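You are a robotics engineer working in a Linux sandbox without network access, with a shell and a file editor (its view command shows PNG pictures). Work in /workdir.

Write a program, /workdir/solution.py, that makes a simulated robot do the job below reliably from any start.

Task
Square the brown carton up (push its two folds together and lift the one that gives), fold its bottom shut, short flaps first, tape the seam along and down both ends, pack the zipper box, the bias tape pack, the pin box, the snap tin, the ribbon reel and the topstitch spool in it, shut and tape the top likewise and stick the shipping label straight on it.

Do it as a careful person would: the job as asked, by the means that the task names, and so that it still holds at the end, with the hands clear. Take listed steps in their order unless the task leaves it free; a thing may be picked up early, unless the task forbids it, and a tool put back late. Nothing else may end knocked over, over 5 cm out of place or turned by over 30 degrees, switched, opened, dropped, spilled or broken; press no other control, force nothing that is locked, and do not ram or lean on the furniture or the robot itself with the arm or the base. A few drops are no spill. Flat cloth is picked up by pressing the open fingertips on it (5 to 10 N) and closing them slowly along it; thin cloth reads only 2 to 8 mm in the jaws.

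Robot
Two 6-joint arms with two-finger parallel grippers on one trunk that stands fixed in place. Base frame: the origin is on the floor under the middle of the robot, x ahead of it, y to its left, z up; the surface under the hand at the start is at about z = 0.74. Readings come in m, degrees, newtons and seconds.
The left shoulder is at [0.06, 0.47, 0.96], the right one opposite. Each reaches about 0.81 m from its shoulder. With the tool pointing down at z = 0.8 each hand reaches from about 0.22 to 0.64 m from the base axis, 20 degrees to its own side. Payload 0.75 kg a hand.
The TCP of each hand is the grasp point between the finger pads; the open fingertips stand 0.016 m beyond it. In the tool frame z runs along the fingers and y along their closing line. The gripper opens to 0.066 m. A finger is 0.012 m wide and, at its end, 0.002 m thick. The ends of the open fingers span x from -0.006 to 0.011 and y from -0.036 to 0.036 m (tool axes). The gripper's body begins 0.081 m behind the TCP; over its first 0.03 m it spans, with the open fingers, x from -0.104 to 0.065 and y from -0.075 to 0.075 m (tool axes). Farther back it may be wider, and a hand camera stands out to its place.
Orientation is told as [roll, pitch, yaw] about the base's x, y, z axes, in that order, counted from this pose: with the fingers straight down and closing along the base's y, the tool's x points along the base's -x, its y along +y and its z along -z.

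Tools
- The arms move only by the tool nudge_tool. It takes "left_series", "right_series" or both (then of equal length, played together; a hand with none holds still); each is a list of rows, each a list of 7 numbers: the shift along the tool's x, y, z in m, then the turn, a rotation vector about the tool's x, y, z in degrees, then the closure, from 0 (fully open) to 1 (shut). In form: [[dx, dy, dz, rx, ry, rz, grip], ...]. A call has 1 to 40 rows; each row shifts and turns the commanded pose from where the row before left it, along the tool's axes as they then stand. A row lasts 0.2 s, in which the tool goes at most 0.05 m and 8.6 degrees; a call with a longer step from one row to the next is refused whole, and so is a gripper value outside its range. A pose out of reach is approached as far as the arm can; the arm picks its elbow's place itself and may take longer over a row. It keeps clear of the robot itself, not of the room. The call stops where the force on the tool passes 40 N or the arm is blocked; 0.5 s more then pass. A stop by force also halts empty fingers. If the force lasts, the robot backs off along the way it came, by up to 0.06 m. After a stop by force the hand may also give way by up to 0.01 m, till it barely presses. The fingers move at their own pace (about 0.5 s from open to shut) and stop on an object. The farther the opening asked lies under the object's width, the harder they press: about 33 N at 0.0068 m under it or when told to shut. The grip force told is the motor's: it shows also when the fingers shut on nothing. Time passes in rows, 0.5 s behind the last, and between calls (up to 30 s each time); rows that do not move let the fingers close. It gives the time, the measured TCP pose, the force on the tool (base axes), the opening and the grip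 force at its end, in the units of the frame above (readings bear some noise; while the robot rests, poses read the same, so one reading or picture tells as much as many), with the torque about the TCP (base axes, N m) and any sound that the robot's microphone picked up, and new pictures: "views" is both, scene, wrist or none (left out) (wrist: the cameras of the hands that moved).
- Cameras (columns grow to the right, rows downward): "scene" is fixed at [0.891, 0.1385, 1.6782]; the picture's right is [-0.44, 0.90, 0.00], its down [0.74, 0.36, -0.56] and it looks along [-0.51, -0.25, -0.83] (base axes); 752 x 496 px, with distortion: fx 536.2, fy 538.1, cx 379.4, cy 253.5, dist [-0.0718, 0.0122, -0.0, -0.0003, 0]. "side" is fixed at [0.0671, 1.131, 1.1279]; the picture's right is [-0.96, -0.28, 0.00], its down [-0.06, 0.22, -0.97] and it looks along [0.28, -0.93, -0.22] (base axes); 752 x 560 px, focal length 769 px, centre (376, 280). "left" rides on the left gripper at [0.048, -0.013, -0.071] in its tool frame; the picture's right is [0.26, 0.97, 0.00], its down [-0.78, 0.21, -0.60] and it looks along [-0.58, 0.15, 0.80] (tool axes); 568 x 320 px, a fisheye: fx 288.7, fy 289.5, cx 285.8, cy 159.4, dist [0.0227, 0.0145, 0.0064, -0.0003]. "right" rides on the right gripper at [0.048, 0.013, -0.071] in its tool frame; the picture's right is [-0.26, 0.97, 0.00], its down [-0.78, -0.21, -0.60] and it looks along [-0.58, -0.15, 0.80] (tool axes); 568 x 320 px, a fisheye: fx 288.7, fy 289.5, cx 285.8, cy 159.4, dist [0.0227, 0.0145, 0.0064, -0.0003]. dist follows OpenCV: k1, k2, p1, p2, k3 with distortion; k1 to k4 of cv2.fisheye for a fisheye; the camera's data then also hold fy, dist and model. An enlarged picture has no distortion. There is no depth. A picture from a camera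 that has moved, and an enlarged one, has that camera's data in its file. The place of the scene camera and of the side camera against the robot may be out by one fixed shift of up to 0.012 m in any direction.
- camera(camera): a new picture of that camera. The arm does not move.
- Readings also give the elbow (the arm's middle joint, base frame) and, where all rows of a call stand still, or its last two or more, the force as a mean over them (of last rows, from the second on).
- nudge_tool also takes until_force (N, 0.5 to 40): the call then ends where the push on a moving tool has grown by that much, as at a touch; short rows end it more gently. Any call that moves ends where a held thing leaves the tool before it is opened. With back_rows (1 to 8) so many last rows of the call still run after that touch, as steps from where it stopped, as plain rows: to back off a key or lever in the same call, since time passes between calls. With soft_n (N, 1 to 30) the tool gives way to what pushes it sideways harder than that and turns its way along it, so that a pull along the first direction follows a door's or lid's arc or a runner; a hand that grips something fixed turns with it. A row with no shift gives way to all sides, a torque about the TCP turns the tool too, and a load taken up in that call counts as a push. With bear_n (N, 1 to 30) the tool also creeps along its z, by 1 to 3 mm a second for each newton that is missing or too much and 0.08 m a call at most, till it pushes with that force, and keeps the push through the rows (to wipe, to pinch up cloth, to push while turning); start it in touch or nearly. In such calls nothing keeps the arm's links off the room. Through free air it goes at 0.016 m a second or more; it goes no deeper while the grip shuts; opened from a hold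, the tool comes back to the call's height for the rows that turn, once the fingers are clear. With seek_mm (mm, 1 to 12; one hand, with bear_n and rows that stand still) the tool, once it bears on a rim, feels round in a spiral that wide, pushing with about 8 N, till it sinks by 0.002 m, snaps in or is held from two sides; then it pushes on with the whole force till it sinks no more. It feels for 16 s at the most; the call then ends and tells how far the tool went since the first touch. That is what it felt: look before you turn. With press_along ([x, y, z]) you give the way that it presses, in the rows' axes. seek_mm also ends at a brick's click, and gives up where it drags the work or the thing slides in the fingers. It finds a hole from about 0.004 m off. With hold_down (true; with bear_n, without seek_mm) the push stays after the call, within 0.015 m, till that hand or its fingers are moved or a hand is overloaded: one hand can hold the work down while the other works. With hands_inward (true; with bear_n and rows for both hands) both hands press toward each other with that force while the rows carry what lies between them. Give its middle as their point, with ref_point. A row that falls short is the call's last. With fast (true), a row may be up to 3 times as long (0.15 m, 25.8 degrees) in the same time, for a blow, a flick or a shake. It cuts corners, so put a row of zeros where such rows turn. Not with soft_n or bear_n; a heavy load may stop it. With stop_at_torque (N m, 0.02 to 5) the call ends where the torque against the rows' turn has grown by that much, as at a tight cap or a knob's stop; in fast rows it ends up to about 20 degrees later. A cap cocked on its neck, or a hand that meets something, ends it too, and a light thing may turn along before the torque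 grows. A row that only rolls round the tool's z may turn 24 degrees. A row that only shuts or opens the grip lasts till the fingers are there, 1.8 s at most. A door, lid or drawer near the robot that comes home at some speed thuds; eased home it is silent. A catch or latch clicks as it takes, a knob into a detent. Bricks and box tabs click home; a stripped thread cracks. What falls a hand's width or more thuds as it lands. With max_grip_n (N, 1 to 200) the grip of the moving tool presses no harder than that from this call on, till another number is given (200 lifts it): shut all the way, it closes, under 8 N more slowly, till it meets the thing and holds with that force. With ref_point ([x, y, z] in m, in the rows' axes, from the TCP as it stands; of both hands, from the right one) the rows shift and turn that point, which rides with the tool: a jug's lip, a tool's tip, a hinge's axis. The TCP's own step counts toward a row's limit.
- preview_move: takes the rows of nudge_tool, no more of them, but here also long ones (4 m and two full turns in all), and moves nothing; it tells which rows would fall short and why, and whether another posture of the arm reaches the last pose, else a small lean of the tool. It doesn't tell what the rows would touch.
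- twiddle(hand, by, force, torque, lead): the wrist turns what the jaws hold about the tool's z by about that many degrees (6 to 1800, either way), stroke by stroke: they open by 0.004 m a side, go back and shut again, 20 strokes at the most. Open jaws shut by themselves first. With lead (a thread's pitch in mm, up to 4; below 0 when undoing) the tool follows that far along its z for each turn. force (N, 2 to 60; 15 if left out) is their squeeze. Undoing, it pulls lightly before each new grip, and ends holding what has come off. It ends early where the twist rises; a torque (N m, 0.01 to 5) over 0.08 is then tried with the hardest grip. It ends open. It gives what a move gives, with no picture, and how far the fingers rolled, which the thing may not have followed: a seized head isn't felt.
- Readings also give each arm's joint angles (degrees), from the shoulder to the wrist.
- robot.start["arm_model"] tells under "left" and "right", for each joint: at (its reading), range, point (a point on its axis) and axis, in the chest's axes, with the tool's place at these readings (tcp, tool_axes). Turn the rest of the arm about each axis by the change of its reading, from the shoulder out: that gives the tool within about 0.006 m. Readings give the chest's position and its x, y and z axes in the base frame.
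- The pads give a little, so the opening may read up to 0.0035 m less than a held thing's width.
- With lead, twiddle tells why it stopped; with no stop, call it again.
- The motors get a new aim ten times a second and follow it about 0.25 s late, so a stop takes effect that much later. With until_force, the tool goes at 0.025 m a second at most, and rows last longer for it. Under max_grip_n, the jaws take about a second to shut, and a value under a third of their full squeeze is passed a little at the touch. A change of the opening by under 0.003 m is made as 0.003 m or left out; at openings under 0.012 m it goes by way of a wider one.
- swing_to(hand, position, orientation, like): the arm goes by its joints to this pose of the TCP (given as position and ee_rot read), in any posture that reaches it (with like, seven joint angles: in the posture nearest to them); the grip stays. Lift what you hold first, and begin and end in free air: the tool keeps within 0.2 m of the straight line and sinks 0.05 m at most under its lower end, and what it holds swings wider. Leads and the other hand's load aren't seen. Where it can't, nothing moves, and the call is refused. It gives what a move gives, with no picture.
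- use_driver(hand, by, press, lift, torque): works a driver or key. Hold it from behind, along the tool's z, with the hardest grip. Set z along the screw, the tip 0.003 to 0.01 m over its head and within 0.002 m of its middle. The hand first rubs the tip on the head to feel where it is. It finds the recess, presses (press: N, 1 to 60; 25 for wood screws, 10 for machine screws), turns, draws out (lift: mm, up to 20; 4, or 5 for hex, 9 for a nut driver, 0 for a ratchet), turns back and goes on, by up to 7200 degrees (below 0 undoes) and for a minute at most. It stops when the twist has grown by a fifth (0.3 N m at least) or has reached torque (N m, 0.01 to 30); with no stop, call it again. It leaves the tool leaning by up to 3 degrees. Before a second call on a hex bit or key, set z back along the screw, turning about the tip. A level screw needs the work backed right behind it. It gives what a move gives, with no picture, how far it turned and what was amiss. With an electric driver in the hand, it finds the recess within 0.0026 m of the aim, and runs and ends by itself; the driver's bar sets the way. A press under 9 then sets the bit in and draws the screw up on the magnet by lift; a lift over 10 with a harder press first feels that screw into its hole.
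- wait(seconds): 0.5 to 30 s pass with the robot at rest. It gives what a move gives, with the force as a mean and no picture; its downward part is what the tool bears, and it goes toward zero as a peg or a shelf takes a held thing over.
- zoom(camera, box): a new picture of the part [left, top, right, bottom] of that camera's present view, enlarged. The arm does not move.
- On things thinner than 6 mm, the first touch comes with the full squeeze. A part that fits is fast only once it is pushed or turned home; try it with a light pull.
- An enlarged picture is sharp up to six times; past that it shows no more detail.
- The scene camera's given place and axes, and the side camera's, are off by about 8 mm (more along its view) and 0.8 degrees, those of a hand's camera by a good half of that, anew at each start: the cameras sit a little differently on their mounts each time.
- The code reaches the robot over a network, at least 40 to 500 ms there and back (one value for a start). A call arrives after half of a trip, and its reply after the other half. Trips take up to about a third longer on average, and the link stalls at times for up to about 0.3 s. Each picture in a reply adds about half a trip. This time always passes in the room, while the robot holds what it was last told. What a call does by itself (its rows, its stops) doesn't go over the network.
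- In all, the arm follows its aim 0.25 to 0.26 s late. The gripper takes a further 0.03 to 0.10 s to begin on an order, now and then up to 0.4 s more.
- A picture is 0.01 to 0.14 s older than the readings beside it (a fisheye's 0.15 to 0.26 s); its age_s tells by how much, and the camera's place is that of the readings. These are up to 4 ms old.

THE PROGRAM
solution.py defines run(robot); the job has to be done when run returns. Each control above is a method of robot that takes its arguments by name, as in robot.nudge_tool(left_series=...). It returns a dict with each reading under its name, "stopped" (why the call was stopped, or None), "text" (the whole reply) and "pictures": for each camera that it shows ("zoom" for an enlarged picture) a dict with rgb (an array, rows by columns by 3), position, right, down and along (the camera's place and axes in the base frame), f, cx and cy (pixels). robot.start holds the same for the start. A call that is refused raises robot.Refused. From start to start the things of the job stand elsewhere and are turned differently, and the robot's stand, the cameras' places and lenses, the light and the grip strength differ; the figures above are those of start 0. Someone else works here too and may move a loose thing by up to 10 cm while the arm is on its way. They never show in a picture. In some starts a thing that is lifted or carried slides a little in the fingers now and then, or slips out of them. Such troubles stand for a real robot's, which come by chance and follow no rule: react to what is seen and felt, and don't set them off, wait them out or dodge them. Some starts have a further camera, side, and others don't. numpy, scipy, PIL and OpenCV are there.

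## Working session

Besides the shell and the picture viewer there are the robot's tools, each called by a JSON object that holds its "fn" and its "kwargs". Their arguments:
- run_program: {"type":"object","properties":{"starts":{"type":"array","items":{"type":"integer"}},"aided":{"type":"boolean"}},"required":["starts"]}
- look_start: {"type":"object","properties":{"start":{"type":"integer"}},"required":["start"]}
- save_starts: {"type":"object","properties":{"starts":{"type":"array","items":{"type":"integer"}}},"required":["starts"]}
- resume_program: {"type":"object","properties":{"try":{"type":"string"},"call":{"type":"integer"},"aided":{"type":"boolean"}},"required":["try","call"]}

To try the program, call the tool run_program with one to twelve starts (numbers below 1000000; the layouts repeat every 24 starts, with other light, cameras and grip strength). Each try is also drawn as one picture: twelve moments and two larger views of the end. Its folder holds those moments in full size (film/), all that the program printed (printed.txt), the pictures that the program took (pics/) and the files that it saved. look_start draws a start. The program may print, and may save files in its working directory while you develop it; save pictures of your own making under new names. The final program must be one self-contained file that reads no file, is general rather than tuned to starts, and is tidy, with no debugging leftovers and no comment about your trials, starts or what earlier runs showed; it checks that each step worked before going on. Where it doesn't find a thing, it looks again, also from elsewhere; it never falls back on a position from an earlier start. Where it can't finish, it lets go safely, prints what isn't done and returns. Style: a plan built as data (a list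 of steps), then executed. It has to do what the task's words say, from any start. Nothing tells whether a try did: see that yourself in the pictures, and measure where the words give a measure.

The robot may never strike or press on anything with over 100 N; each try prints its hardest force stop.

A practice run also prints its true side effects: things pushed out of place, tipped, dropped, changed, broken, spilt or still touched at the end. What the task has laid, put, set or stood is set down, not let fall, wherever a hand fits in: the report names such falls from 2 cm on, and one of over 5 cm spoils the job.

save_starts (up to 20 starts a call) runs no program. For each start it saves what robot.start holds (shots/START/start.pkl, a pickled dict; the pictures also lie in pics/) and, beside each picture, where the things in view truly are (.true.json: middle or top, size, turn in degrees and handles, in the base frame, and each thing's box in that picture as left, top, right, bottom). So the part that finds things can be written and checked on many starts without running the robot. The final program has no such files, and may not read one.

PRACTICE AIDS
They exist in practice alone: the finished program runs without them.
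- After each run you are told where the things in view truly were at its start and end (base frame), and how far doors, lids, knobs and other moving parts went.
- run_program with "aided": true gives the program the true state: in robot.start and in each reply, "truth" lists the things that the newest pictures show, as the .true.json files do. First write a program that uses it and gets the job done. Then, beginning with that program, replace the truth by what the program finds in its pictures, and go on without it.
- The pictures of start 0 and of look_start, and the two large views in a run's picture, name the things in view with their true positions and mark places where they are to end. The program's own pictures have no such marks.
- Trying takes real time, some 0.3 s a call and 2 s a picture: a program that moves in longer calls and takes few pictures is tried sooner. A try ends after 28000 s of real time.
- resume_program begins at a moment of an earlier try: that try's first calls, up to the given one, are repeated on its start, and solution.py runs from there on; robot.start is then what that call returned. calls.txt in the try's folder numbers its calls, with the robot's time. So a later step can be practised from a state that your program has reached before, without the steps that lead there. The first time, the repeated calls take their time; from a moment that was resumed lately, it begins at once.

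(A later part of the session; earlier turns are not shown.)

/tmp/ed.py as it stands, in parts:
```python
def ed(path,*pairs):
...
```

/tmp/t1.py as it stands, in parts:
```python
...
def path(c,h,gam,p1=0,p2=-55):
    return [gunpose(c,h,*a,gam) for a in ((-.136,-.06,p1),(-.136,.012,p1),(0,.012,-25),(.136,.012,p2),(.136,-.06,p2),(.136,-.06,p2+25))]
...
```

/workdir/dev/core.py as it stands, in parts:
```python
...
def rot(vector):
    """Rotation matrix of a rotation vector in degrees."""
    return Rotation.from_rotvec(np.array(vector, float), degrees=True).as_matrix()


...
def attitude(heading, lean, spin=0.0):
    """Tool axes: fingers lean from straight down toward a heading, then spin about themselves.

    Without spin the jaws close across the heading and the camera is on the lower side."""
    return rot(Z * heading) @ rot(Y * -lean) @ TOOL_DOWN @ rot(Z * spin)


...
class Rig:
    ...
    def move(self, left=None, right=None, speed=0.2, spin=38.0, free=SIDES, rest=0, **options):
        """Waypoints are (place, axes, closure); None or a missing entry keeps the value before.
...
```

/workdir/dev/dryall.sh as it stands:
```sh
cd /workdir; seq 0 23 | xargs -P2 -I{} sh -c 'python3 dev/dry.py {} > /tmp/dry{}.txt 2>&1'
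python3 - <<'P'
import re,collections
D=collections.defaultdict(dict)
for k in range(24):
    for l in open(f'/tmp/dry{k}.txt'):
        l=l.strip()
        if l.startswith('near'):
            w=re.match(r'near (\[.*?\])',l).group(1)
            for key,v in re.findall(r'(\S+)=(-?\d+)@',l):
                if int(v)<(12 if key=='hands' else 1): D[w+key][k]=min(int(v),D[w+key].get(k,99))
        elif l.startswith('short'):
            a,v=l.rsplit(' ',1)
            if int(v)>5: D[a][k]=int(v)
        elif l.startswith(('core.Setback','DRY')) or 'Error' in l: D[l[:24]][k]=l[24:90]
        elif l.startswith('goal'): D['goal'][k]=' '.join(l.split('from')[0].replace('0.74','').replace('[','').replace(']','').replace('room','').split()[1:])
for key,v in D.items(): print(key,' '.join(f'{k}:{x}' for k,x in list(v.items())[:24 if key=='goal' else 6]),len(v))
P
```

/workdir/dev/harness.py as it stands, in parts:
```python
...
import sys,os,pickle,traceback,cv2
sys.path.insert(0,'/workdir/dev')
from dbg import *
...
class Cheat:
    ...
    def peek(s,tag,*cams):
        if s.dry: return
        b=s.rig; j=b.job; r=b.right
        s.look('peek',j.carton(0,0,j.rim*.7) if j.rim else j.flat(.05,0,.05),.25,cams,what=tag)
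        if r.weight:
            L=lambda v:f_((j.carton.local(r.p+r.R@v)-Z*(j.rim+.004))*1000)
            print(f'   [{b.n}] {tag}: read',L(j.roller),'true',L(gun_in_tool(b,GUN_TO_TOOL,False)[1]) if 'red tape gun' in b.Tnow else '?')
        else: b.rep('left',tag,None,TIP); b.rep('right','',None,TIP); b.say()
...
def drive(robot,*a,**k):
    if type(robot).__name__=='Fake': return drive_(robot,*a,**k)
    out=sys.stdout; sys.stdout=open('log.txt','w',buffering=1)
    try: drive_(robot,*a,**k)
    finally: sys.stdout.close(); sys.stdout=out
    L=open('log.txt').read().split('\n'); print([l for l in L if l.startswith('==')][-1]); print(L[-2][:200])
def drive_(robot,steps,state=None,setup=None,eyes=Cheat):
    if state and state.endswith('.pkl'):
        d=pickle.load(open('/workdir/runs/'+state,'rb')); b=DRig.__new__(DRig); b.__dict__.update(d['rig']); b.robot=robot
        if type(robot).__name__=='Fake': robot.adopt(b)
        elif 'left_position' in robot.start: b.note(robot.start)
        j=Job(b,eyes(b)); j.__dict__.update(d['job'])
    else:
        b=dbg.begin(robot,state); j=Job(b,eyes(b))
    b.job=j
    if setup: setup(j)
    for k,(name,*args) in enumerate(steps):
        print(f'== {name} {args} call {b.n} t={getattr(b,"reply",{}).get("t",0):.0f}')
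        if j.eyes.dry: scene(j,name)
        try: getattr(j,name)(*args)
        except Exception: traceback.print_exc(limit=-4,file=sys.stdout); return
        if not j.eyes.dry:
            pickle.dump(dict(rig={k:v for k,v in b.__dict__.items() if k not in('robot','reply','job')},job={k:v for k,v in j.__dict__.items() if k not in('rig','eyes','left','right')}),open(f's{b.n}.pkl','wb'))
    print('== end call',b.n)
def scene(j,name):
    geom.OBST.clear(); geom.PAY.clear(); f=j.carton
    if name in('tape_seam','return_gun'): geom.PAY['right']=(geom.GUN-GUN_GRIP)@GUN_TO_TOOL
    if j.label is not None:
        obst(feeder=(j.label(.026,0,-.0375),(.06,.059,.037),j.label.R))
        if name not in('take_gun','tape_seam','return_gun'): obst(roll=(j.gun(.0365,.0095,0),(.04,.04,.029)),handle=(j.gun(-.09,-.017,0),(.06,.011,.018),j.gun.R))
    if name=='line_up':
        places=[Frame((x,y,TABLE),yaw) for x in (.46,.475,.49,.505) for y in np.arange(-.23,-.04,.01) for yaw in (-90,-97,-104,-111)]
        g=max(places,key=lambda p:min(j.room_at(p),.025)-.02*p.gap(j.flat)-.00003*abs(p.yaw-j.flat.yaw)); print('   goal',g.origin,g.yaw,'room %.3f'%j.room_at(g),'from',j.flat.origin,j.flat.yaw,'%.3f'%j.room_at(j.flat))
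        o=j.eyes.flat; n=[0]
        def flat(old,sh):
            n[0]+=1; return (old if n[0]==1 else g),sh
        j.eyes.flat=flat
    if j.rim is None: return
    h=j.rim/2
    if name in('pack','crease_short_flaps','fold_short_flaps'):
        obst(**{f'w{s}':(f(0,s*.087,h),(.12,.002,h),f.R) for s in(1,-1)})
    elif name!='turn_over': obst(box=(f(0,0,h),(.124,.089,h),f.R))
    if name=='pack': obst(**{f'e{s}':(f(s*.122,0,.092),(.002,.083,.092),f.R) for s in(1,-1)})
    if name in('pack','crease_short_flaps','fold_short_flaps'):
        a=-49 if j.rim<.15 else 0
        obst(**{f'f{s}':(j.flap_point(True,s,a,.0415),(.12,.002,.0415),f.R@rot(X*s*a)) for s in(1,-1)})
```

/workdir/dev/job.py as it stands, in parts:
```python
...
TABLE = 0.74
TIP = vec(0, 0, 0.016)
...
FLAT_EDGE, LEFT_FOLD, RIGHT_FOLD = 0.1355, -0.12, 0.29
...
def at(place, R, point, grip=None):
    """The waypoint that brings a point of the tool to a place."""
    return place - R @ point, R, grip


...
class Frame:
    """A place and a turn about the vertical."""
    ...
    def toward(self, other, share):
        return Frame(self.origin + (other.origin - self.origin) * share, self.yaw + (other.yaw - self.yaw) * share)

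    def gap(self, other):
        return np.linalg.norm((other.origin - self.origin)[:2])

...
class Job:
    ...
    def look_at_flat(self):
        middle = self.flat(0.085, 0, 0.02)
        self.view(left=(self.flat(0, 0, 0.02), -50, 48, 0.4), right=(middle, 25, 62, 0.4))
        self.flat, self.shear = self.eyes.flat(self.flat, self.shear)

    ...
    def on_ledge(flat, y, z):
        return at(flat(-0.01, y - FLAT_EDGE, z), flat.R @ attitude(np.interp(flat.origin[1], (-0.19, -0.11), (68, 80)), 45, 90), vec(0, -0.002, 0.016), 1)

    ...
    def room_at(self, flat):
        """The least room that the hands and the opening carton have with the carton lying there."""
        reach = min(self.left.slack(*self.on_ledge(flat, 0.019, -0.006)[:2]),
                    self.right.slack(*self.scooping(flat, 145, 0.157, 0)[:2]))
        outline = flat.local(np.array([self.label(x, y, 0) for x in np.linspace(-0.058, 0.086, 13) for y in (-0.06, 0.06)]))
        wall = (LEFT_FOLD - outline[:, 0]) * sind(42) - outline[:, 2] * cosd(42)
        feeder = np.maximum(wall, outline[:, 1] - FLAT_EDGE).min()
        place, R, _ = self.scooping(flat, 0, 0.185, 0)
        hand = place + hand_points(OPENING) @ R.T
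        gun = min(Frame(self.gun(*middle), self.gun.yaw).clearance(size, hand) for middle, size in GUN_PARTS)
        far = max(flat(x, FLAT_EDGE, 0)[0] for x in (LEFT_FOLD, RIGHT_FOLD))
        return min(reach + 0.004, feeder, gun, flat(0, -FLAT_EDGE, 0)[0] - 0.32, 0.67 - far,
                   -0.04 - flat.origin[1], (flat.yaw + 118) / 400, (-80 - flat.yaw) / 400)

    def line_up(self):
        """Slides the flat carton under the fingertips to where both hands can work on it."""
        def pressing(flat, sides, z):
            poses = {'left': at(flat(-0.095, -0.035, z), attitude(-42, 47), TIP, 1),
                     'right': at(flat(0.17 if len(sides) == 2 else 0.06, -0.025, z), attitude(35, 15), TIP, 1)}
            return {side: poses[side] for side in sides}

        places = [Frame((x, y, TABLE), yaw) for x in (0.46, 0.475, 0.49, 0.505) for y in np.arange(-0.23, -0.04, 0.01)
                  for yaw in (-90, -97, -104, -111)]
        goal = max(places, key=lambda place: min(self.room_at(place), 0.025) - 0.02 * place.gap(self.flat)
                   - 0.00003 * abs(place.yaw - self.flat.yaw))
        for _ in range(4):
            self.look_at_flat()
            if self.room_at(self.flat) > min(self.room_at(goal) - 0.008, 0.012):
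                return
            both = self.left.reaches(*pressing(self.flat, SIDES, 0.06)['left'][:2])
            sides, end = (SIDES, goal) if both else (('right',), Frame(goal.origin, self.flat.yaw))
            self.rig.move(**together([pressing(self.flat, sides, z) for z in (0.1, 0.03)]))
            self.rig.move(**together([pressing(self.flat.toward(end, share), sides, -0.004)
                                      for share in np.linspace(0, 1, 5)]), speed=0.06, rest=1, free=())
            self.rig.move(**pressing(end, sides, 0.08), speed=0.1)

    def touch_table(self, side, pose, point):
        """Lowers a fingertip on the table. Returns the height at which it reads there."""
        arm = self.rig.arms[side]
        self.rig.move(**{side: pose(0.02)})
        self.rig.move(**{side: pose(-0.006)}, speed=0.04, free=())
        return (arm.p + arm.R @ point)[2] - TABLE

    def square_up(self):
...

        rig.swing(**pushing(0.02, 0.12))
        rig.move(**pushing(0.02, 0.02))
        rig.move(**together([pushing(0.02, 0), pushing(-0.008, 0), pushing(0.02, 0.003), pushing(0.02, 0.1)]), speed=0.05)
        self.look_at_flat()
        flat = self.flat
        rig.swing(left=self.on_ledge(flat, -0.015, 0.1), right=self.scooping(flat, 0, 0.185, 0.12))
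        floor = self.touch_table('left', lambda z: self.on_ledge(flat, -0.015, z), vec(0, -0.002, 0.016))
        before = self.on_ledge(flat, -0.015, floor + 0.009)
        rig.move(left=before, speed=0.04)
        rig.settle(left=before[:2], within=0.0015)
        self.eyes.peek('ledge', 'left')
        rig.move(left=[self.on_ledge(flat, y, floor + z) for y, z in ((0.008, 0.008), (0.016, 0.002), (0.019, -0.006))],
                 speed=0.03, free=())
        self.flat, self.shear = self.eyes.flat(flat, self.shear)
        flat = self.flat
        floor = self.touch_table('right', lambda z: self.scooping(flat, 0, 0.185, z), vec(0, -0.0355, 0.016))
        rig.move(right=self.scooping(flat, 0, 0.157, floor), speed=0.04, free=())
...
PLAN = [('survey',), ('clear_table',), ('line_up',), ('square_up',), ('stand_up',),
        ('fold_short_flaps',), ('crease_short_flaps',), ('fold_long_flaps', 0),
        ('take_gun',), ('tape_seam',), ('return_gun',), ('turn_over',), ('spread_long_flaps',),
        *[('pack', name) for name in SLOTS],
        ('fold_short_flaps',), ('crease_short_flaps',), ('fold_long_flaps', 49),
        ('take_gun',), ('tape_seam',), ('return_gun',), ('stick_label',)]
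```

{"fn": "resume_program", "kwargs": {"try": "066_start16", "call": 48, "aided": true}}

```text
start 16: the program ran to its end; ended at 139 s after 57 calls; force stops 0; side effects: none; picture: runs/069_start16/film.png
truly, at the start (base frame, m): brown carton middle [0.427, -0.105, 0.742], turned -90.0 degrees; zipper box middle [0.305, 0.235, 0.754], turned 124.0 degrees; brown carton inside top [0.382, -0.105, 0.828], turned -90.0 degrees; bias tape pack middle [0.389, 0.175, 0.751], turned -91.0 degrees; pin box middle [0.49, 0.212, 0.752], turned -66.0 degrees; snap tin middle [0.406, 0.286, 0.755], turned 78.0 degrees; ribbon reel middle [0.502, 0.046, 0.754], turned 25.0 degrees; topstitch spool middle [0.629, 0.062, 0.768], turned 169.0 degrees; shipping label middle [0.622, 0.16, 0.815], turned -90.0 degrees; brown carton left bottom flap middle [0.337, -0.07, 0.749], turned to 0.0 degrees (shut 90.0, open 0.0); brown carton front bottom flap middle [0.333, -0.105, 0.742], turned to 0.0 degrees (shut 90.0, open 0.0); brown carton left wall middle [0.427, -0.07, 0.749], turned to 2.0 degrees (shut 90.0, open 0.0); brown carton back bottom flap middle [0.333, -0.275, 0.752], turned to 0.0 degrees (shut 90.0, open 0.0); brown carton back wall middle [0.427, -0.275, 0.752], turned to 178.0 degrees (shut 90.0, open 0.0); brown carton left top flap middle [0.517, -0.07, 0.749], turned to 0.0 degrees (shut 90.0, open 0.0); brown carton front top flap middle [0.521, -0.105, 0.742], turned to 0.0 degrees (shut 90.0, open 0.0)
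truly, at the end (base frame, m): brown carton middle [0.547, -0.139, 0.742], turned -131.0 degrees; zipper box middle [0.305, 0.235, 0.754], turned 124.0 degrees; brown carton inside top [0.513, -0.109, 0.828], turned -131.0 degrees; bias tape pack middle [0.357, 0.532, 0.751], turned 1.0 degrees; pin box middle [0.49, 0.212, 0.752], turned -66.0 degrees; snap tin middle [0.406, 0.286, 0.755], turned 78.0 degrees; ribbon reel middle [0.365, 0.617, 0.754], turned 72.0 degrees; topstitch spool middle [0.343, 0.693, 0.768], turned -100.0 degrees; shipping label middle [0.622, 0.16, 0.815], turned -90.0 degrees; brown carton back wall middle [0.435, -0.267, 0.752], turned to 178.0 degrees (shut 90.0, open 0.0); brown carton back bottom flap middle [0.365, -0.206, 0.752], turned to 0.0 degrees (shut 90.0, open 0.0); brown carton left wall middle [0.57, -0.112, 0.749], turned to 2.0 degrees (shut 90.0, open 0.0); brown carton front bottom flap middle [0.476, -0.077, 0.742], turned to 0.0 degrees (shut 90.0, open 0.0); brown carton back top flap middle [0.506, -0.328, 0.752], turned to 0.0 degrees (shut 90.0, open 0.0); brown carton front top flap middle [0.618, -0.2, 0.742], turned to 0.0 degrees (shut 90.0, open 0.0); brown carton left bottom flap middle [0.502, -0.053, 0.749], turned to 0.0 degrees (shut 90.0, open 0.0)
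truly, parts that move: brown carton left bottom flap turns from 90 (shut) to 0 (open) degrees: 0 at the start, 0 to 0 on the way, 0 at the end; brown carton front bottom flap turns from 90 (shut) to 0 (open) degrees: 0 at the start, 0 to 0 on the way, 0 at the end; brown carton left wall turns from 90 (shut) to 0 (open) degrees: 2 at the start, 2 to 2 on the way, 2 at the end; brown carton back bottom flap turns from 90 (shut) to 0 (open) degrees: 0 at the start, 0 to 0 on the way, 0 at the end; brown carton back wall turns from 90 (shut) to 0 (open) degrees: 178 at the start, 178 to 178 on the way, 178 at the end; brown carton left top flap turns from 90 (shut) to 0 (open) degrees: 0 at the start, 0 to 0 on the way, 0 at the end; brown carton front top flap turns from 90 (shut) to 0 (open) degrees: 0 at the start, 0 to 0 on the way, 0 at the end; brown carton back top flap turns from 90 (shut) to 0 (open) degrees: 0 at the start, 0 to 0 on the way, 0 at the end
== end call 105
== end call 105
```

```bash
cd /workdir; cut -c1-90 runs/069*/log.txt
```

```text
== twist [] call 48 t=84
   [51] T carton(427,-105,742 yaw -90.0 tilt 0) gun(456,-546,769 yaw 10.0 tilt 0)  bb=0 bt
left fwd
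[53]left fwd r p=432,-8,748 e=5,2,12 r=1,0,0 F=-4,-4,11 w=0
   [54] T carton(429,-103,742 yaw -90.0 tilt 0)  bb=0 fb=0 ft=0 lb=0 lt=0 lw=2
[55]slid (0.08, 0) r p=510,-5,749 e=3,5,13 r=1,-1,0 F=-8,-4,8 w=0
   [56] T carton(482,-99,742 yaw -105.0 tilt 0)  fb=0 ft=0 lb=0 lt=0 lw=2
   [60] T carton(482,-101,742 yaw -105.0 tilt 0)  fb=0 ft=0 lb=0 lt=0 lw=2
right fwd
[62]right fwd r p=415,-351,749 e=1,1,5 r=0,0,0 F=-6,-4,19 w=0
   [63] T carton(484,-99,746 yaw -105.0 tilt 2) gun(456,-546,769 yaw 10.0 tilt 0)  bb=0 bt
[64]slid (0.06, 0) r p=477,-347,748 e=3,5,7 r=1,-1,0 F=-9,1,15 w=0
   [65] T carton(507,-86,746 yaw -97.0 tilt 2) gun(456,-546,769 yaw 10.0 tilt 0)  bb=0 bt=
   [69] T carton(507,-87,742 yaw -97.0 tilt 0) gun(456,-546,769 yaw 10.0 tilt 0)  bb=0 bt=
right back
[71]right back r p=483,-304,750 e=3,2,9 r=1,-1,0 F=-6,-1,22 w=0
   [72] T carton(509,-86,746 yaw -96.0 tilt 2) gun(456,-546,769 yaw 10.0 tilt 0)  bb=0 bt=
[73]slid (-0.08, 0) r p=405,-303,750 e=5,3,7 r=1,-1,-1 F=5,2,4 w=0
   [74] T carton(512,-112,746 yaw -118.0 tilt 2) gun(456,-546,769 yaw 10.0 tilt 0)  bb=0 b
   [78] T carton(512,-114,742 yaw -119.0 tilt 0) gun(456,-546,769 yaw 10.0 tilt 0)  bb=0 b
left back
[80]left back r p=562,-26,749 e=4,5,13 r=1,-1,0 F=-6,-5,10 w=0
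   [81] T carton(517,-110,742 yaw -119.0 tilt 0)  fb=0 ft=0 lb=0 lt=0 lw=2
[82]slid (-0.06, 0) r p=507,-27,749 e=9,4,13 r=1,-1,0 F=6,5,1 w=0
   [83] T carton(480,-115,742 yaw -109.0 tilt 0)  fb=0 ft=0 lb=0 lt=0 lw=2
   [87] T carton(478,-115,742 yaw -108.0 tilt 0)  fb=0 ft=0 lb=0 lt=0 lw=2
left along
[89]left along r p=513,-21,749 e=5,4,13 r=1,-1,0 F=-7,-6,9 w=0
   [90] T carton(483,-110,742 yaw -109.0 tilt 0)  fb=0 ft=0 lb=0 lt=0 lw=2
[91]slid (0, -0.06) r p=512,-78,749 e=4,6,13 r=1,-1,0 F=5,6,2 w=0
   [92] T carton(479,-162,742 yaw -112.0 tilt 0)  bb=0 fb=0 ft=0 lb=0 lt=0 lw=2
   [96] T carton(478,-163,742 yaw -111.0 tilt 0)  bb=0 fb=0 ft=0 lb=0 lt=0 lw=2
centre
[98]centre r p=451,-239,754 e=4,3,13 r=1,-1,0 F=-6,-4,22 w=0
   [99] T carton(483,-160,742 yaw -112.0 tilt 0)  bb=0 bt=0 fb=0 ft=0 lb=0 lw=2
[100]slid (0.04, 0.04) r p=495,-199,754 e=8,3,15 r=1,-2,0 F=-8,-7,19 w=0
   [101] T carton(551,-138,742 yaw -131.0 tilt 0)  bb=0 bt=0 fb=0 ft=0 lb=0 lw=2
   [105] T carton(547,-139,742 yaw -131.0 tilt 0)  bb=0 bt=0 fb=0 ft=0 lb=0 lw=2 rb=0
== end call 105
```

```bash
cd /workdir; cat > /tmp/e.py <<'E'
import sys; sys.path.insert(0,'/workdir/dev')
from ed import ed
ed('dev/job.py',
("    def line_up(self):","    def touch_table("),
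'''    def drag(self, x, end, grip):
        """Carries a point of the flat carton's middle line, under the right fingertips, to where it is on `end`."""
        def pressing(share, lift=0.0):
            place = self.flat.toward(end, share)(x, 0, 0.011 if grip == 0 else 0.008)
            out = (place - self.right.shoulder)[:2]
            reach = np.linalg.norm(out)
            R = attitude(np.degrees(np.arctan2(out[1], out[0])), np.interp(reach, (0.45, 0.72), (10, 35)))
            return at(place + Z * (lift or -np.interp(reach, (0.35, 0.6), (0.004, 0.012))), R, TIP, grip)

        self.rig.move(right=[pressing(0, 0.08), pressing(0, 0.02)])
        self.rig.move(right=[pressing(share) for share in np.linspace(0, 1, 5)], speed=0.05, rest=1, free=())
        self.rig.move(right=pressing(1, 0.06), speed=0.08)

    def line_up(self):
        """Slides the flat carton to where both hands can work on it: turned by an end, shifted by its middle."""
        places = [Frame((x, y, TABLE), yaw) for x in (0.46, 0.475, 0.49, 0.505) for y in np.arange(-0.23, -0.04, 0.01)
                  for yaw in (-90, -97, -104, -111)]
        goal = max(places, key=lambda place: min(self.room_at(place), 0.025) - 0.02 * place.gap(self.flat)
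                   - 0.00003 * abs(place.yaw - self.flat.yaw))
        for _ in range(9):
            self.look_at_flat()
            flat = self.flat
            if self.room_at(flat) > min(self.room_at(goal) - 0.008, 0.012):
                return
            yaw = flat.yaw + np.clip(goal.yaw - flat.yaw, -20, 20)
            if abs(yaw - flat.yaw) < 3:
                self.drag(0.085, Frame(goal.origin, flat.yaw), 0)
            else:
                ends = {x: Frame(flat(pivot, 0, 0) - rot(Z * yaw) @ X * pivot, yaw) for x, pivot in ((-0.095, 0.2), (0.22, 0))}
                x = min(ends, key=lambda key: goal.gap(ends[key]))
                self.drag(x, ends[x], 1)

''',
"flat(0, -FLAT_EDGE, 0)[0] - 0.32,","flat(0, -FLAT_EDGE, 0)[0] - 0.33,",
"""        before = self.on_ledge(flat, -0.015, floor + 0.009)
""","""        self.eyes.peek(f'floor {floor:.4f}')
        before = self.on_ledge(flat, -0.015, floor + 0.009)
""")
ed('dev/harness.py',
"        except Exception: traceback","""        except Exception: traceback""".replace("except","except"),
"        if not j.eyes.dry:\n            pickle","        if not j.eyes.dry:\n            if name=='square_up':\n                j.eyes.flat(j.flat,0); T=b.T; sh=T['brown carton left wall']['now']\n                if sh<50: print('== NOT OPEN',sh); return\n            pickle",
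("        places=[Frame((x,y,TABLE),yaw)","        g=max"),"        places=[Frame((x,y,TABLE),yaw) for x in (.46,.475,.49,.505) for y in np.arange(-.23,-.04,.01) for yaw in (-90,-97,-104,-111)]\n")
E
cat dev/ed.py; python3 /tmp/e.py; cat > solution.py <<'E'
import sys
sys.path.insert(0,'/workdir/dev')
from harness import *
def run(robot): drive(robot,PLAN)
E
cp solution.py dev/loader.py; sed -n '/def line_up/,/def square_up/p' dev/job.py | tail -14; bash dev/dryall.sh 2>&1 | tail -40
```

```text
def ed(path,*pairs):
    s=open(path).read()
    for a,b in zip(pairs[::2],pairs[1::2]):
        if isinstance(a,tuple):
            i=s.index(a[0]); k=s.index(a[1],i); s=s[:i]+b+s[k:]
        else:
            assert a in s,a
            s=s.replace(a,b)
    open(path,'w').write(s)
                self.drag(0.085, Frame(goal.origin, flat.yaw), 0)
            else:
                ends = {x: Frame(flat(pivot, 0, 0) - rot(Z * yaw) @ X * pivot, yaw) for x, pivot in ((-0.095, 0.2), (0.22, 0))}
                x = min(ends, key=lambda key: goal.gap(ends[key]))
                self.drag(x, ends[x], 1)

    def touch_table(self, side, pose, point):
        """Lowers a fingertip on the table. Returns the height at which it reads there."""
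        arm = self.rig.arms[side]
        self.rig.move(**{side: pose(0.02)})
        self.rig.move(**{side: pose(-0.006)}, speed=0.04, free=())
        return (arm.p + arm.R @ point)[2] - TABLE

    def square_up(self):
goal 0:0.49 -0.19 -104 0.019 1:0.49 -0.16 -97 0.021 2:0.49 -0.19 -104 0.019 3:0.49 -0.08 -97 0.026 4:0.475 -0.22 -111 0.018 5:0.49 -0.13 -104 0.019 6:0.475 -0.22 -111 0.018 7:0.49 -0.16 -97 0.021 8:0.475 -0.22 -111 0.018 9:0.49 -0.19 -104 0.019 10:0.49 -0.16 -104 0.019 11:0.49 -0.11 -97 0.026 12:0.49 -0.11 -97 0.023 13:0.49 -0.13 -104 0.019 14:0.49 -0.07 -97 0.026 15:0.49 -0.19 -104 0.019 16:0.49 -0.13 -104 0.019 17:0.49 -0.08 -97 0.026 18:0.49 -0.13 -104 0.019 19:0.49 -0.1 -97 0.026 20:0.49 -0.15 -104 0.019 21:0.49 -0.08 -97 0.026 22:0.49 -0.08 -97 0.026 23:0.49 -0.08 -97 0.026 24
[4, 451]l.cube/box 0:-2 1:-2 2:-2 3:-2 4:-2 5:-2 24
short (328,) left 4:8 6:8 8:8 3
[4, 368]r.cube/robot 4:0 6:0 8:0 3
[214, 198]l.finger/feeder 5:0 16:-10 21:-6 3
[4, 328]l.rail/feeder 6:-5 1
[214, 198]l.cube/feeder 16:-6 1
[214, 200]l.cube/feeder 16:-6 1
[214, 201]l.cube/feeder 16:-2 1
[214, 201]l.finger/feeder 16:-1 1
DRY: fast joints left [- 16:32.   5. 140. -84.   7.  87.] [-32.  -0. 138. -45.  10.  48.] 17:17.  -4. 150.  58.  10. -72.] [ -17.    3.  151.  110.    9. -124. 2
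DRY: fast joints left [  16:-32.   10.  141. -128.    9.  131.] [-32.   5. 140. -84.   7.  87. 17:-17.    2.  150.  102.    8. -117.] [-17.  -4. 149.  54.  10. -68. 2
```

{"fn": "run_program", "kwargs": {"starts": [4,10,16,23,6,0], "aided": true}}

```text
start 4: the program ran to its end; ended at 203 s after 126 calls; force stops 2, the hardest at 42 N; side effects: none; picture: runs/070_start4/film.png
truly, at the start (base frame, m): brown carton middle [0.481, -0.186, 0.742], turned -95.0 degrees; zipper box middle [0.312, 0.185, 0.754], turned 107.0 degrees; brown carton inside top [0.437, -0.183, 0.828], turned -95.0 degrees; bias tape pack middle [0.397, 0.015, 0.751], turned -95.0 degrees; pin box middle [0.443, 0.125, 0.752], turned 87.0 degrees; snap tin middle [0.299, 0.09, 0.755], turned -178.0 degrees; ribbon reel middle [0.548, -0.013, 0.754], turned -90.0 degrees; topstitch spool middle [0.513, 0.201, 0.768], turned -103.0 degrees; shipping label middle [0.622, 0.06, 0.815], turned -90.0 degrees; brown carton left bottom flap middle [0.394, -0.144, 0.749], turned to 0.0 degrees (shut 90.0, open 0.0); brown carton front bottom flap middle [0.388, -0.179, 0.742], turned to 0.0 degrees (shut 90.0, open 0.0); label feeder middle [0.648, 0.06, 0.777], turned -90.0 degrees; brown carton left wall middle [0.484, -0.151, 0.749], turned to 2.0 degrees (shut 90.0, open 0.0); brown carton back bottom flap middle [0.374, -0.348, 0.752], turned to 0.0 degrees (shut 90.0, open 0.0); brown carton right bottom flap middle [0.375, -0.383, 0.745], turned to -0.0 degrees (shut 90.0, open 0.0)
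truly, at the end (base frame, m): brown carton middle [0.543, -0.112, 0.742], turned -108.0 degrees; zipper box middle [0.359, 0.693, 0.754], turned 179.0 degrees; brown carton inside top [0.501, -0.098, 0.828], turned -108.0 degrees; bias tape pack middle [0.36, 0.609, 0.751], turned 0.0 degrees; pin box middle [0.45, 0.531, 0.752], turned 179.0 degrees; snap tin middle [0.361, 0.531, 0.755], turned -119.0 degrees; ribbon reel middle [0.449, 0.613, 0.754], turned -52.0 degrees; topstitch spool middle [0.513, 0.201, 0.768], turned -103.0 degrees; shipping label middle [0.636, 0.072, 0.816], turned -93.0 degrees; brown carton back bottom flap middle [0.402, -0.238, 0.789], turned to -0.5 degrees (shut 90.0, open 0.0); brown carton left bottom flap middle [0.47, -0.047, 0.767], turned to 0.0 degrees (shut 90.0, open 0.0); brown carton front bottom flap middle [0.454, -0.082, 0.742], turned to 0.1 degrees (shut 90.0, open 0.0); brown carton right bottom flap middle [0.393, -0.276, 0.763], turned to -0.0 degrees (shut 90.0, open 0.0); brown carton back wall middle [0.491, -0.268, 0.789], turned to 165.2 degrees (shut 90.0, open 0.0); brown carton left wall middle [0.555, -0.076, 0.767], turned to 14.8 degrees (shut 90.0, open 0.0); brown carton right wall middle [0.479, -0.304, 0.764], turned to 14.8 degrees (shut 90.0, open 0.0)
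truly, parts that move: brown carton left bottom flap turns from 90 (shut) to 0 (open) degrees: 0 at the start, -0.2 to 0.2 on the way, 0 at the end; brown carton front bottom flap turns from 90 (shut) to 0 (open) degrees: 0 at the start, -0.2 to 0.3 on the way, 0.1 at the end; brown carton left wall turns from 90 (shut) to 0 (open) degrees: 2 at the start, 2 to 32.3 on the way, 14.8 at the end; brown carton back bottom flap turns from 90 (shut) to 0 (open) degrees: 0 at the start, -0.5 to 0 on the way, -0.5 at the end; brown carton right bottom flap turns from 90 (shut) to 0 (open) degrees: -0 at the start, -0 to -0 on the way, -0 at the end; brown carton back wall turns from 90 (shut) to 0 (open) degrees: 178 at the start, 147.7 to 178 on the way, 165.2 at the end; brown carton right wall turns from 90 (shut) to 0 (open) degrees: 2 at the start, 2 to 32.3 on the way, 14.8 at the end; brown carton left top flap turns from 90 (shut) to 0 (open) degrees: 0 at the start, 0 to 0 on the way, 0 at the end
== NOT OPEN 14.8
== NOT OPEN 14.8

start 10: the program ran to its end; ended at 456 s after 246 calls; force stops 1, the hardest at 49 N; side effects: parcel gun is still touched; picture: runs/070_start10/film.png
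truly, at the start (base frame, m): brown carton middle [0.373, -0.135, 0.742], turned -68.0 degrees; zipper box middle [0.376, 0.212, 0.754], turned 72.0 degrees; brown carton inside top [0.332, -0.152, 0.828], turned -68.0 degrees; bias tape pack middle [0.415, 0.06, 0.751], turned 154.0 degrees; pin box middle [0.529, 0.152, 0.752], turned 110.0 degrees; snap tin middle [0.315, 0.065, 0.755], turned -151.0 degrees; ribbon reel middle [0.582, -0.068, 0.754], turned -151.0 degrees; topstitch spool middle [0.376, 0.31, 0.768], turned -131.0 degrees; shipping label middle [0.636, 0.111, 0.815], turned -98.0 degrees; brown carton left wall middle [0.36, -0.102, 0.749], turned to 2.0 degrees (shut 90.0, open 0.0); brown carton left bottom flap middle [0.277, -0.137, 0.749], turned to 0.0 degrees (shut 90.0, open 0.0); brown carton front bottom flap middle [0.286, -0.171, 0.742], turned to 0.0 degrees (shut 90.0, open 0.0); brown carton left top flap middle [0.443, -0.068, 0.749], turned to 0.0 degrees (shut 90.0, open 0.0); brown carton front top flap middle [0.46, -0.099, 0.742], turned to 0.0 degrees (shut 90.0, open 0.0); brown carton back wall middle [0.438, -0.292, 0.752], turned to 178.0 degrees (shut 90.0, open 0.0); brown carton back bottom flap middle [0.351, -0.328, 0.752], turned to 0.0 degrees (shut 90.0, open 0.0)
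truly, at the end (base frame, m): brown carton middle [0.521, -0.201, 0.876], turned -21.0 degrees; zipper box middle [0.364, 0.69, 0.754], turned -178.0 degrees; brown carton inside top [0.551, -0.119, 0.921], turned -21.0 degrees; bias tape pack middle [0.361, 0.609, 0.751], turned -177.0 degrees; pin box middle [0.529, 0.152, 0.752], turned 110.0 degrees; snap tin middle [0.359, 0.531, 0.755], turned -92.0 degrees; ribbon reel middle [0.456, 0.612, 0.754], turned -66.0 degrees; topstitch spool middle [0.376, 0.31, 0.768], turned -131.0 degrees; shipping label middle [0.636, 0.111, 0.815], turned -98.0 degrees; brown carton left wall middle [0.479, -0.108, 0.876], turned to 53.7 degrees (shut 90.0, open 0.0); brown carton left bottom flap middle [0.481, -0.111, 0.966], turned to 3.8 degrees (shut 90.0, open 0.0); red tape gun middle [0.522, -0.54, 0.995], turned 47.0 degrees; brown carton left top flap middle [0.479, -0.108, 0.787], turned to 0.0 degrees (shut 90.0, open 0.0); brown carton front bottom flap middle [0.521, -0.201, 0.97], turned to -0.4 degrees (shut 90.0, open 0.0); brown carton front top flap middle [0.521, -0.201, 0.783], turned to -0.3 degrees (shut 90.0, open 0.0); brown carton back wall middle [0.664, -0.104, 0.876], turned to 126.3 degrees (shut 90.0, open 0.0)
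truly, parts that move: brown carton left wall turns from 90 (shut) to 0 (open) degrees: 2 at the start, 2 to 98.7 on the way, 53.7 at the end; brown carton left bottom flap turns from 90 (shut) to 0 (open) degrees: 0 at the start, -18.3 to 18.3 on the way, 3.8 at the end; brown carton front bottom flap turns from 90 (shut) to 0 (open) degrees: 0 at the start, -7.9 to 4.3 on the way, -0.4 at the end; brown carton left top flap turns from 90 (shut) to 0 (open) degrees: 0 at the start, 0 to 0 on the way, 0 at the end; brown carton front top flap turns from 90 (shut) to 0 (open) degrees: 0 at the start, -4.8 to 1.7 on the way, -0.3 at the end; brown carton back wall turns from 90 (shut) to 0 (open) degrees: 178 at the start, 49.8 to 178 on the way, 126.3 at the end; brown carton back bottom flap turns from 90 (shut) to 0 (open) degrees: 0 at the start, -1.4 to 0.9 on the way, 0.9 at the end; brown carton right bottom flap turns from 90 (shut) to 0 (open) degrees: -0 at the start, -8.4 to 7.1 on the way, -0.9 at the end
== tape_seam [] call 246 t=455
core.Setback: the right arm does not reach [ 0.758 -0.258  1.077]

start 16: the program ran to its end; ended at 163 s after 101 calls; force stops 1, the hardest at 45 N; side effects: none; picture: runs/070_start16/film.png
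truly, at the start (base frame, m): brown carton middle [0.427, -0.105, 0.742], turned -90.0 degrees; zipper box middle [0.305, 0.235, 0.754], turned 124.0 degrees; brown carton inside top [0.382, -0.105, 0.828], turned -90.0 degrees; bias tape pack middle [0.389, 0.175, 0.751], turned -91.0 degrees; pin box middle [0.49, 0.212, 0.752], turned -66.0 degrees; snap tin middle [0.406, 0.286, 0.755], turned 78.0 degrees; ribbon reel middle [0.502, 0.046, 0.754], turned 25.0 degrees; topstitch spool middle [0.629, 0.062, 0.768], turned 169.0 degrees; shipping label middle [0.622, 0.16, 0.815], turned -90.0 degrees; brown carton left bottom flap middle [0.337, -0.07, 0.749], turned to 0.0 degrees (shut 90.0, open 0.0); brown carton front bottom flap middle [0.333, -0.105, 0.742], turned to 0.0 degrees (shut 90.0, open 0.0); brown carton left wall middle [0.427, -0.07, 0.749], turned to 2.0 degrees (shut 90.0, open 0.0); brown carton back bottom flap middle [0.333, -0.275, 0.752], turned to 0.0 degrees (shut 90.0, open 0.0); brown carton back wall middle [0.427, -0.275, 0.752], turned to 178.0 degrees (shut 90.0, open 0.0); brown carton left top flap middle [0.517, -0.07, 0.749], turned to 0.0 degrees (shut 90.0, open 0.0); brown carton front top flap middle [0.521, -0.105, 0.742], turned to 0.0 degrees (shut 90.0, open 0.0)
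truly, at the end (base frame, m): brown carton middle [0.532, 0.0, 0.742], turned -102.0 degrees; zipper box middle [0.305, 0.235, 0.754], turned 124.0 degrees; brown carton inside top [0.489, 0.01, 0.828], turned -102.0 degrees; bias tape pack middle [0.38, 0.111, 0.751], turned -91.0 degrees; pin box middle [0.49, 0.212, 0.752], turned -66.0 degrees; snap tin middle [0.406, 0.286, 0.755], turned 78.0 degrees; ribbon reel middle [0.362, 0.616, 0.754], turned 70.0 degrees; topstitch spool middle [0.346, 0.687, 0.768], turned -98.0 degrees; shipping label middle [0.627, 0.17, 0.815], turned -93.0 degrees; brown carton back bottom flap middle [0.41, -0.119, 0.838], turned to -0.6 degrees (shut 90.0, open 0.0); brown carton right bottom flap middle [0.403, -0.168, 0.788], turned to -0.0 degrees (shut 90.0, open 0.0); brown carton back wall middle [0.502, -0.139, 0.837], turned to 147.4 degrees (shut 90.0, open 0.0); brown carton left bottom flap middle [0.455, 0.068, 0.791], turned to 0.4 degrees (shut 90.0, open 0.0); brown carton front bottom flap middle [0.441, 0.021, 0.742], turned to 0.3 degrees (shut 90.0, open 0.0); brown carton right wall middle [0.491, -0.188, 0.788], turned to 32.6 degrees (shut 90.0, open 0.0); brown carton left wall middle [0.543, 0.049, 0.791], turned to 32.6 degrees (shut 90.0, open 0.0)
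truly, parts that move: brown carton left bottom flap turns from 90 (shut) to 0 (open) degrees: 0 at the start, 0 to 0.4 on the way, 0.4 at the end; brown carton front bottom flap turns from 90 (shut) to 0 (open) degrees: 0 at the start, -0.1 to 0.3 on the way, 0.3 at the end; brown carton left wall turns from 90 (shut) to 0 (open) degrees: 2 at the start, 2 to 32.6 on the way, 32.6 at the end; brown carton back bottom flap turns from 90 (shut) to 0 (open) degrees: 0 at the start, -0.6 to 0 on the way, -0.6 at the end; brown carton back wall turns from 90 (shut) to 0 (open) degrees: 178 at the start, 79.1 to 178 on the way, 147.4 at the end; brown carton left top flap turns from 90 (shut) to 0 (open) degrees: 0 at the start, 0 to 0 on the way, 0 at the end; brown carton front top flap turns from 90 (shut) to 0 (open) degrees: 0 at the start, 0 to 0 on the way, 0 at the end; brown carton back top flap turns from 90 (shut) to 0 (open) degrees: 0 at the start, 0 to 0 on the way, 0 at the end
== NOT OPEN 32.6
== NOT OPEN 32.6

start 23: the program ran to its end; ended at 577 s after 321 calls; force stops 1, the hardest at 40 N; side effects: none; picture: runs/070_start23/film.png
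truly, at the start (base frame, m): brown carton middle [0.477, -0.055, 0.742], turned -90.0 degrees; zipper box middle [0.337, 0.163, 0.754], turned -59.0 degrees; brown carton inside top [0.432, -0.055, 0.828], turned -90.0 degrees; bias tape pack middle [0.474, 0.132, 0.751], turned 70.0 degrees; pin box middle [0.558, 0.334, 0.752], turned 9.0 degrees; snap tin middle [0.445, 0.342, 0.755], turned 91.0 degrees; ribbon reel middle [0.467, 0.267, 0.754], turned 104.0 degrees; topstitch spool middle [0.377, 0.316, 0.768], turned 40.0 degrees; shipping label middle [0.672, 0.21, 0.815], turned -90.0 degrees; brown carton left bottom flap middle [0.387, -0.02, 0.749], turned to 0.0 degrees (shut 90.0, open 0.0); brown carton front bottom flap middle [0.383, -0.055, 0.742], turned to 0.0 degrees (shut 90.0, open 0.0); brown carton back bottom flap middle [0.383, -0.225, 0.752], turned to 0.0 degrees (shut 90.0, open 0.0); brown carton left wall middle [0.477, -0.02, 0.749], turned to 2.0 degrees (shut 90.0, open 0.0); brown carton right bottom flap middle [0.387, -0.26, 0.745], turned to -0.0 degrees (shut 90.0, open 0.0); brown carton back wall middle [0.477, -0.225, 0.752], turned to 178.0 degrees (shut 90.0, open 0.0); brown carton right wall middle [0.477, -0.26, 0.745], turned to 2.0 degrees (shut 90.0, open 0.0)
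truly, at the end (base frame, m): brown carton middle [0.457, -0.098, 0.792], turned -34.0 degrees; zipper box middle [0.36, 0.53, 0.754], turned 1.0 degrees; brown carton inside top [0.409, -0.17, 0.748], turned -34.0 degrees; bias tape pack middle [0.337, 0.129, 0.751], turned -123.0 degrees; pin box middle [0.558, 0.334, 0.752], turned 9.0 degrees; snap tin middle [0.445, 0.342, 0.755], turned 91.0 degrees; ribbon reel middle [0.432, -0.133, 0.757], turned -172.0 degrees; topstitch spool middle [0.377, 0.316, 0.768], turned 40.0 degrees; shipping label middle [0.672, 0.21, 0.815], turned -90.0 degrees; brown carton left wall middle [0.31, -0.105, 0.793], turned to 87.7 degrees (shut 90.0, open 0.0); brown carton left top flap middle [0.318, -0.109, 0.882], turned to 12.1 degrees (shut 90.0, open 0.0); brown carton front top flap middle [0.475, -0.07, 0.871], turned to -50.0 degrees (shut 90.0, open 0.0); brown carton left bottom flap middle [0.347, -0.127, 0.746], turned to 89.9 degrees (shut 90.0, open 0.0); brown carton front bottom flap middle [0.433, -0.134, 0.742], turned to 89.9 degrees (shut 90.0, open 0.0); brown carton back bottom flap middle [0.39, -0.21, 0.742], turned to 90.2 degrees (shut 90.0, open 0.0); brown carton back wall middle [0.366, -0.246, 0.793], turned to 92.3 degrees (shut 90.0, open 0.0)
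truly, parts that move: brown carton left bottom flap turns from 90 (shut) to 0 (open) degrees: 0 at the start, -16.1 to 151.3 on the way, 89.9 at the end; brown carton front bottom flap turns from 90 (shut) to 0 (open) degrees: 0 at the start, -2.2 to 90.3 on the way, 89.9 at the end; brown carton back bottom flap turns from 90 (shut) to 0 (open) degrees: 0 at the start, -1.4 to 90.3 on the way, 90.2 at the end; brown carton left wall turns from 90 (shut) to 0 (open) degrees: 2 at the start, 2 to 93.4 on the way, 87.7 at the end; brown carton right bottom flap turns from 90 (shut) to 0 (open) degrees: -0 at the start, -1.5 to 155.8 on the way, 89.9 at the end; brown carton back wall turns from 90 (shut) to 0 (open) degrees: 178 at the start, 45 to 178 on the way, 92.3 at the end; brown carton right wall turns from 90 (shut) to 0 (open) degrees: 2 at the start, 2 to 135 on the way, 87.7 at the end; brown carton back top flap turns from 90 (shut) to 0 (open) degrees: 0 at the start, -95.9 to 3.8 on the way, -48.2 at the end
== pack ['bias tape pack'] call 304 t=542
core.Setback: the right arm does not reach [0.347 0.144 0.809]

start 6: the program ran to its end; ended at 140 s after 77 calls; force stops 0; side effects: none; picture: runs/070_start6/film.png
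truly, at the start (base frame, m): brown carton middle [0.527, -0.271, 0.742], turned -104.0 degrees; zipper box middle [0.307, 0.157, 0.754], turned -79.0 degrees; brown carton inside top [0.484, -0.26, 0.828], turned -104.0 degrees; bias tape pack middle [0.447, -0.003, 0.751], turned -88.0 degrees; pin box middle [0.341, -0.079, 0.752], turned -105.0 degrees; snap tin middle [0.611, 0.186, 0.755], turned -180.0 degrees; ribbon reel middle [0.588, -0.08, 0.754], turned -69.0 degrees; topstitch spool middle [0.364, 0.025, 0.768], turned -103.0 degrees; shipping label middle [0.552, 0.083, 0.815], turned -91.0 degrees; brown carton front bottom flap middle [0.436, -0.248, 0.742], turned to 0.0 degrees (shut 90.0, open 0.0); brown carton back bottom flap middle [0.395, -0.413, 0.752], turned to 0.0 degrees (shut 90.0, open 0.0); brown carton left bottom flap middle [0.448, -0.215, 0.749], turned to 0.0 degrees (shut 90.0, open 0.0); brown carton back wall middle [0.486, -0.436, 0.752], turned to 178.0 degrees (shut 90.0, open 0.0); brown carton left wall middle [0.536, -0.237, 0.749], turned to 2.0 degrees (shut 90.0, open 0.0); label feeder middle [0.578, 0.082, 0.777], turned -91.0 degrees; brown carton front top flap middle [0.618, -0.294, 0.742], turned to 0.0 degrees (shut 90.0, open 0.0)
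truly, at the end (base frame, m): brown carton middle [0.527, -0.271, 0.742], turned -104.0 degrees; zipper box middle [0.362, 0.611, 0.754], turned 1.0 degrees; brown carton inside top [0.484, -0.26, 0.828], turned -104.0 degrees; bias tape pack middle [0.36, 0.697, 0.751], turned 2.0 degrees; pin box middle [0.45, 0.537, 0.752], turned 3.0 degrees; snap tin middle [0.611, 0.186, 0.755], turned -180.0 degrees; ribbon reel middle [0.593, -0.078, 0.754], turned -73.0 degrees; topstitch spool middle [0.366, 0.53, 0.768], turned -41.0 degrees; shipping label middle [0.552, 0.083, 0.815], turned -91.0 degrees; brown carton back bottom flap middle [0.395, -0.413, 0.752], turned to 0.0 degrees (shut 90.0, open 0.0); label feeder middle [0.578, 0.082, 0.777], turned -91.0 degrees; brown carton back wall middle [0.486, -0.436, 0.752], turned to 178.0 degrees (shut 90.0, open 0.0); brown carton front bottom flap middle [0.436, -0.248, 0.742], turned to 0.0 degrees (shut 90.0, open 0.0); brown carton left bottom flap middle [0.448, -0.215, 0.749], turned to 0.0 degrees (shut 90.0, open 0.0); brown carton left wall middle [0.536, -0.237, 0.749], turned to 2.0 degrees (shut 90.0, open 0.0); brown carton back top flap middle [0.577, -0.459, 0.752], turned to 0.0 degrees (shut 90.0, open 0.0)
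truly, parts that move: brown carton front bottom flap turns from 90 (shut) to 0 (open) degrees: 0 at the start, 0 to 0 on the way, 0 at the end; brown carton back bottom flap turns from 90 (shut) to 0 (open) degrees: 0 at the start, 0 to 0 on the way, 0 at the end; brown carton left bottom flap turns from 90 (shut) to 0 (open) degrees: 0 at the start, 0 to 0 on the way, 0 at the end; brown carton back wall turns from 90 (shut) to 0 (open) degrees: 178 at the start, 178 to 178 on the way, 178 at the end; brown carton left wall turns from 90 (shut) to 0 (open) degrees: 2 at the start, 2 to 2 on the way, 2 at the end; brown carton front top flap turns from 90 (shut) to 0 (open) degrees: 0 at the start, 0 to 0 on the way, 0 at the end; brown carton left top flap turns from 90 (shut) to 0 (open) degrees: 0 at the start, 0 to 0 on the way, 0 at the end; brown carton right bottom flap turns from 90 (shut) to 0 (open) degrees: -0 at the start, -0 to -0 on the way, -0 at the end
== clear_table [] call 11 t=10
core.Setback: the ribbon reel is out of reach

start 0: the program ran to its end; ended at 193 s after 119 calls; force stops 1, the hardest at 47 N; side effects: none; picture: runs/070_start0/film.png
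truly, at the start (base frame, m): brown carton middle [0.405, -0.165, 0.742], turned -70.0 degrees; zipper box middle [0.32, 0.252, 0.754], turned -30.0 degrees; brown carton inside top [0.363, -0.18, 0.828], turned -70.0 degrees; bias tape pack middle [0.349, 0.028, 0.751], turned -89.0 degrees; pin box middle [0.407, 0.156, 0.752], turned -176.0 degrees; snap tin middle [0.445, 0.071, 0.755], turned 22.0 degrees; ribbon reel middle [0.293, 0.12, 0.754], turned 166.0 degrees; topstitch spool middle [0.522, 0.187, 0.768], turned 111.0 degrees; shipping label middle [0.615, 0.09, 0.815], turned -96.0 degrees; brown carton left bottom flap middle [0.309, -0.162, 0.749], turned to 0.0 degrees (shut 90.0, open 0.0); brown carton front bottom flap middle [0.317, -0.197, 0.742], turned to 0.0 degrees (shut 90.0, open 0.0); brown carton left wall middle [0.393, -0.132, 0.749], turned to 2.0 degrees (shut 90.0, open 0.0); brown carton back bottom flap middle [0.374, -0.357, 0.752], turned to 0.0 degrees (shut 90.0, open 0.0); brown carton back wall middle [0.462, -0.325, 0.752], turned to 178.0 degrees (shut 90.0, open 0.0); brown carton left top flap middle [0.478, -0.102, 0.749], turned to 0.0 degrees (shut 90.0, open 0.0); brown carton front top flap middle [0.493, -0.134, 0.742], turned to 0.0 degrees (shut 90.0, open 0.0)
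truly, at the end (base frame, m): brown carton middle [0.534, -0.13, 0.742], turned -97.0 degrees; zipper box middle [0.32, 0.252, 0.754], turned -30.0 degrees; brown carton inside top [0.489, -0.125, 0.828], turned -97.0 degrees; bias tape pack middle [0.363, 0.525, 0.751], turned -3.0 degrees; pin box middle [0.447, 0.529, 0.752], turned 177.0 degrees; snap tin middle [0.362, 0.689, 0.755], turned 68.0 degrees; ribbon reel middle [0.362, 0.607, 0.754], turned -139.0 degrees; topstitch spool middle [0.522, 0.187, 0.768], turned 111.0 degrees; shipping label middle [0.615, 0.09, 0.815], turned -96.0 degrees; brown carton left bottom flap middle [0.449, -0.084, 0.749], turned to -0.6 degrees (shut 90.0, open 0.0); brown carton front bottom flap middle [0.441, -0.119, 0.742], turned to 0.8 degrees (shut 90.0, open 0.0); brown carton left wall middle [0.538, -0.096, 0.749], turned to 2.0 degrees (shut 90.0, open 0.0); brown carton back bottom flap middle [0.419, -0.287, 0.752], turned to -0.3 degrees (shut 90.0, open 0.0); brown carton right bottom flap middle [0.419, -0.323, 0.745], turned to 0.6 degrees (shut 90.0, open 0.0); red tape gun middle [0.456, -0.596, 0.769], turned 10.0 degrees; brown carton back wall middle [0.513, -0.299, 0.752], turned to 178.0 degrees (shut 90.0, open 0.0)
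truly, parts that move: brown carton left bottom flap turns from 90 (shut) to 0 (open) degrees: 0 at the start, -0.6 to 2.4 on the way, -0.6 at the end; brown carton front bottom flap turns from 90 (shut) to 0 (open) degrees: 0 at the start, -2.1 to 0.8 on the way, 0.8 at the end; brown carton left wall turns from 90 (shut) to 0 (open) degrees: 2 at the start, 2 to 2 on the way, 2 at the end; brown carton back bottom flap turns from 90 (shut) to 0 (open) degrees: 0 at the start, -2.3 to 0 on the way, -0.3 at the end; brown carton back wall turns from 90 (shut) to 0 (open) degrees: 178 at the start, 178 to 178 on the way, 178 at the end; brown carton left top flap turns from 90 (shut) to 0 (open) degrees: 0 at the start, 0 to 0 on the way, 0 at the end; brown carton front top flap turns from 90 (shut) to 0 (open) degrees: 0 at the start, 0 to 0 on the way, 0 at the end; brown carton back top flap turns from 90 (shut) to 0 (open) degrees: 0 at the start, 0 to 0 on the way, 0 at the end
== NOT OPEN 2.0
== NOT OPEN 2.0
```

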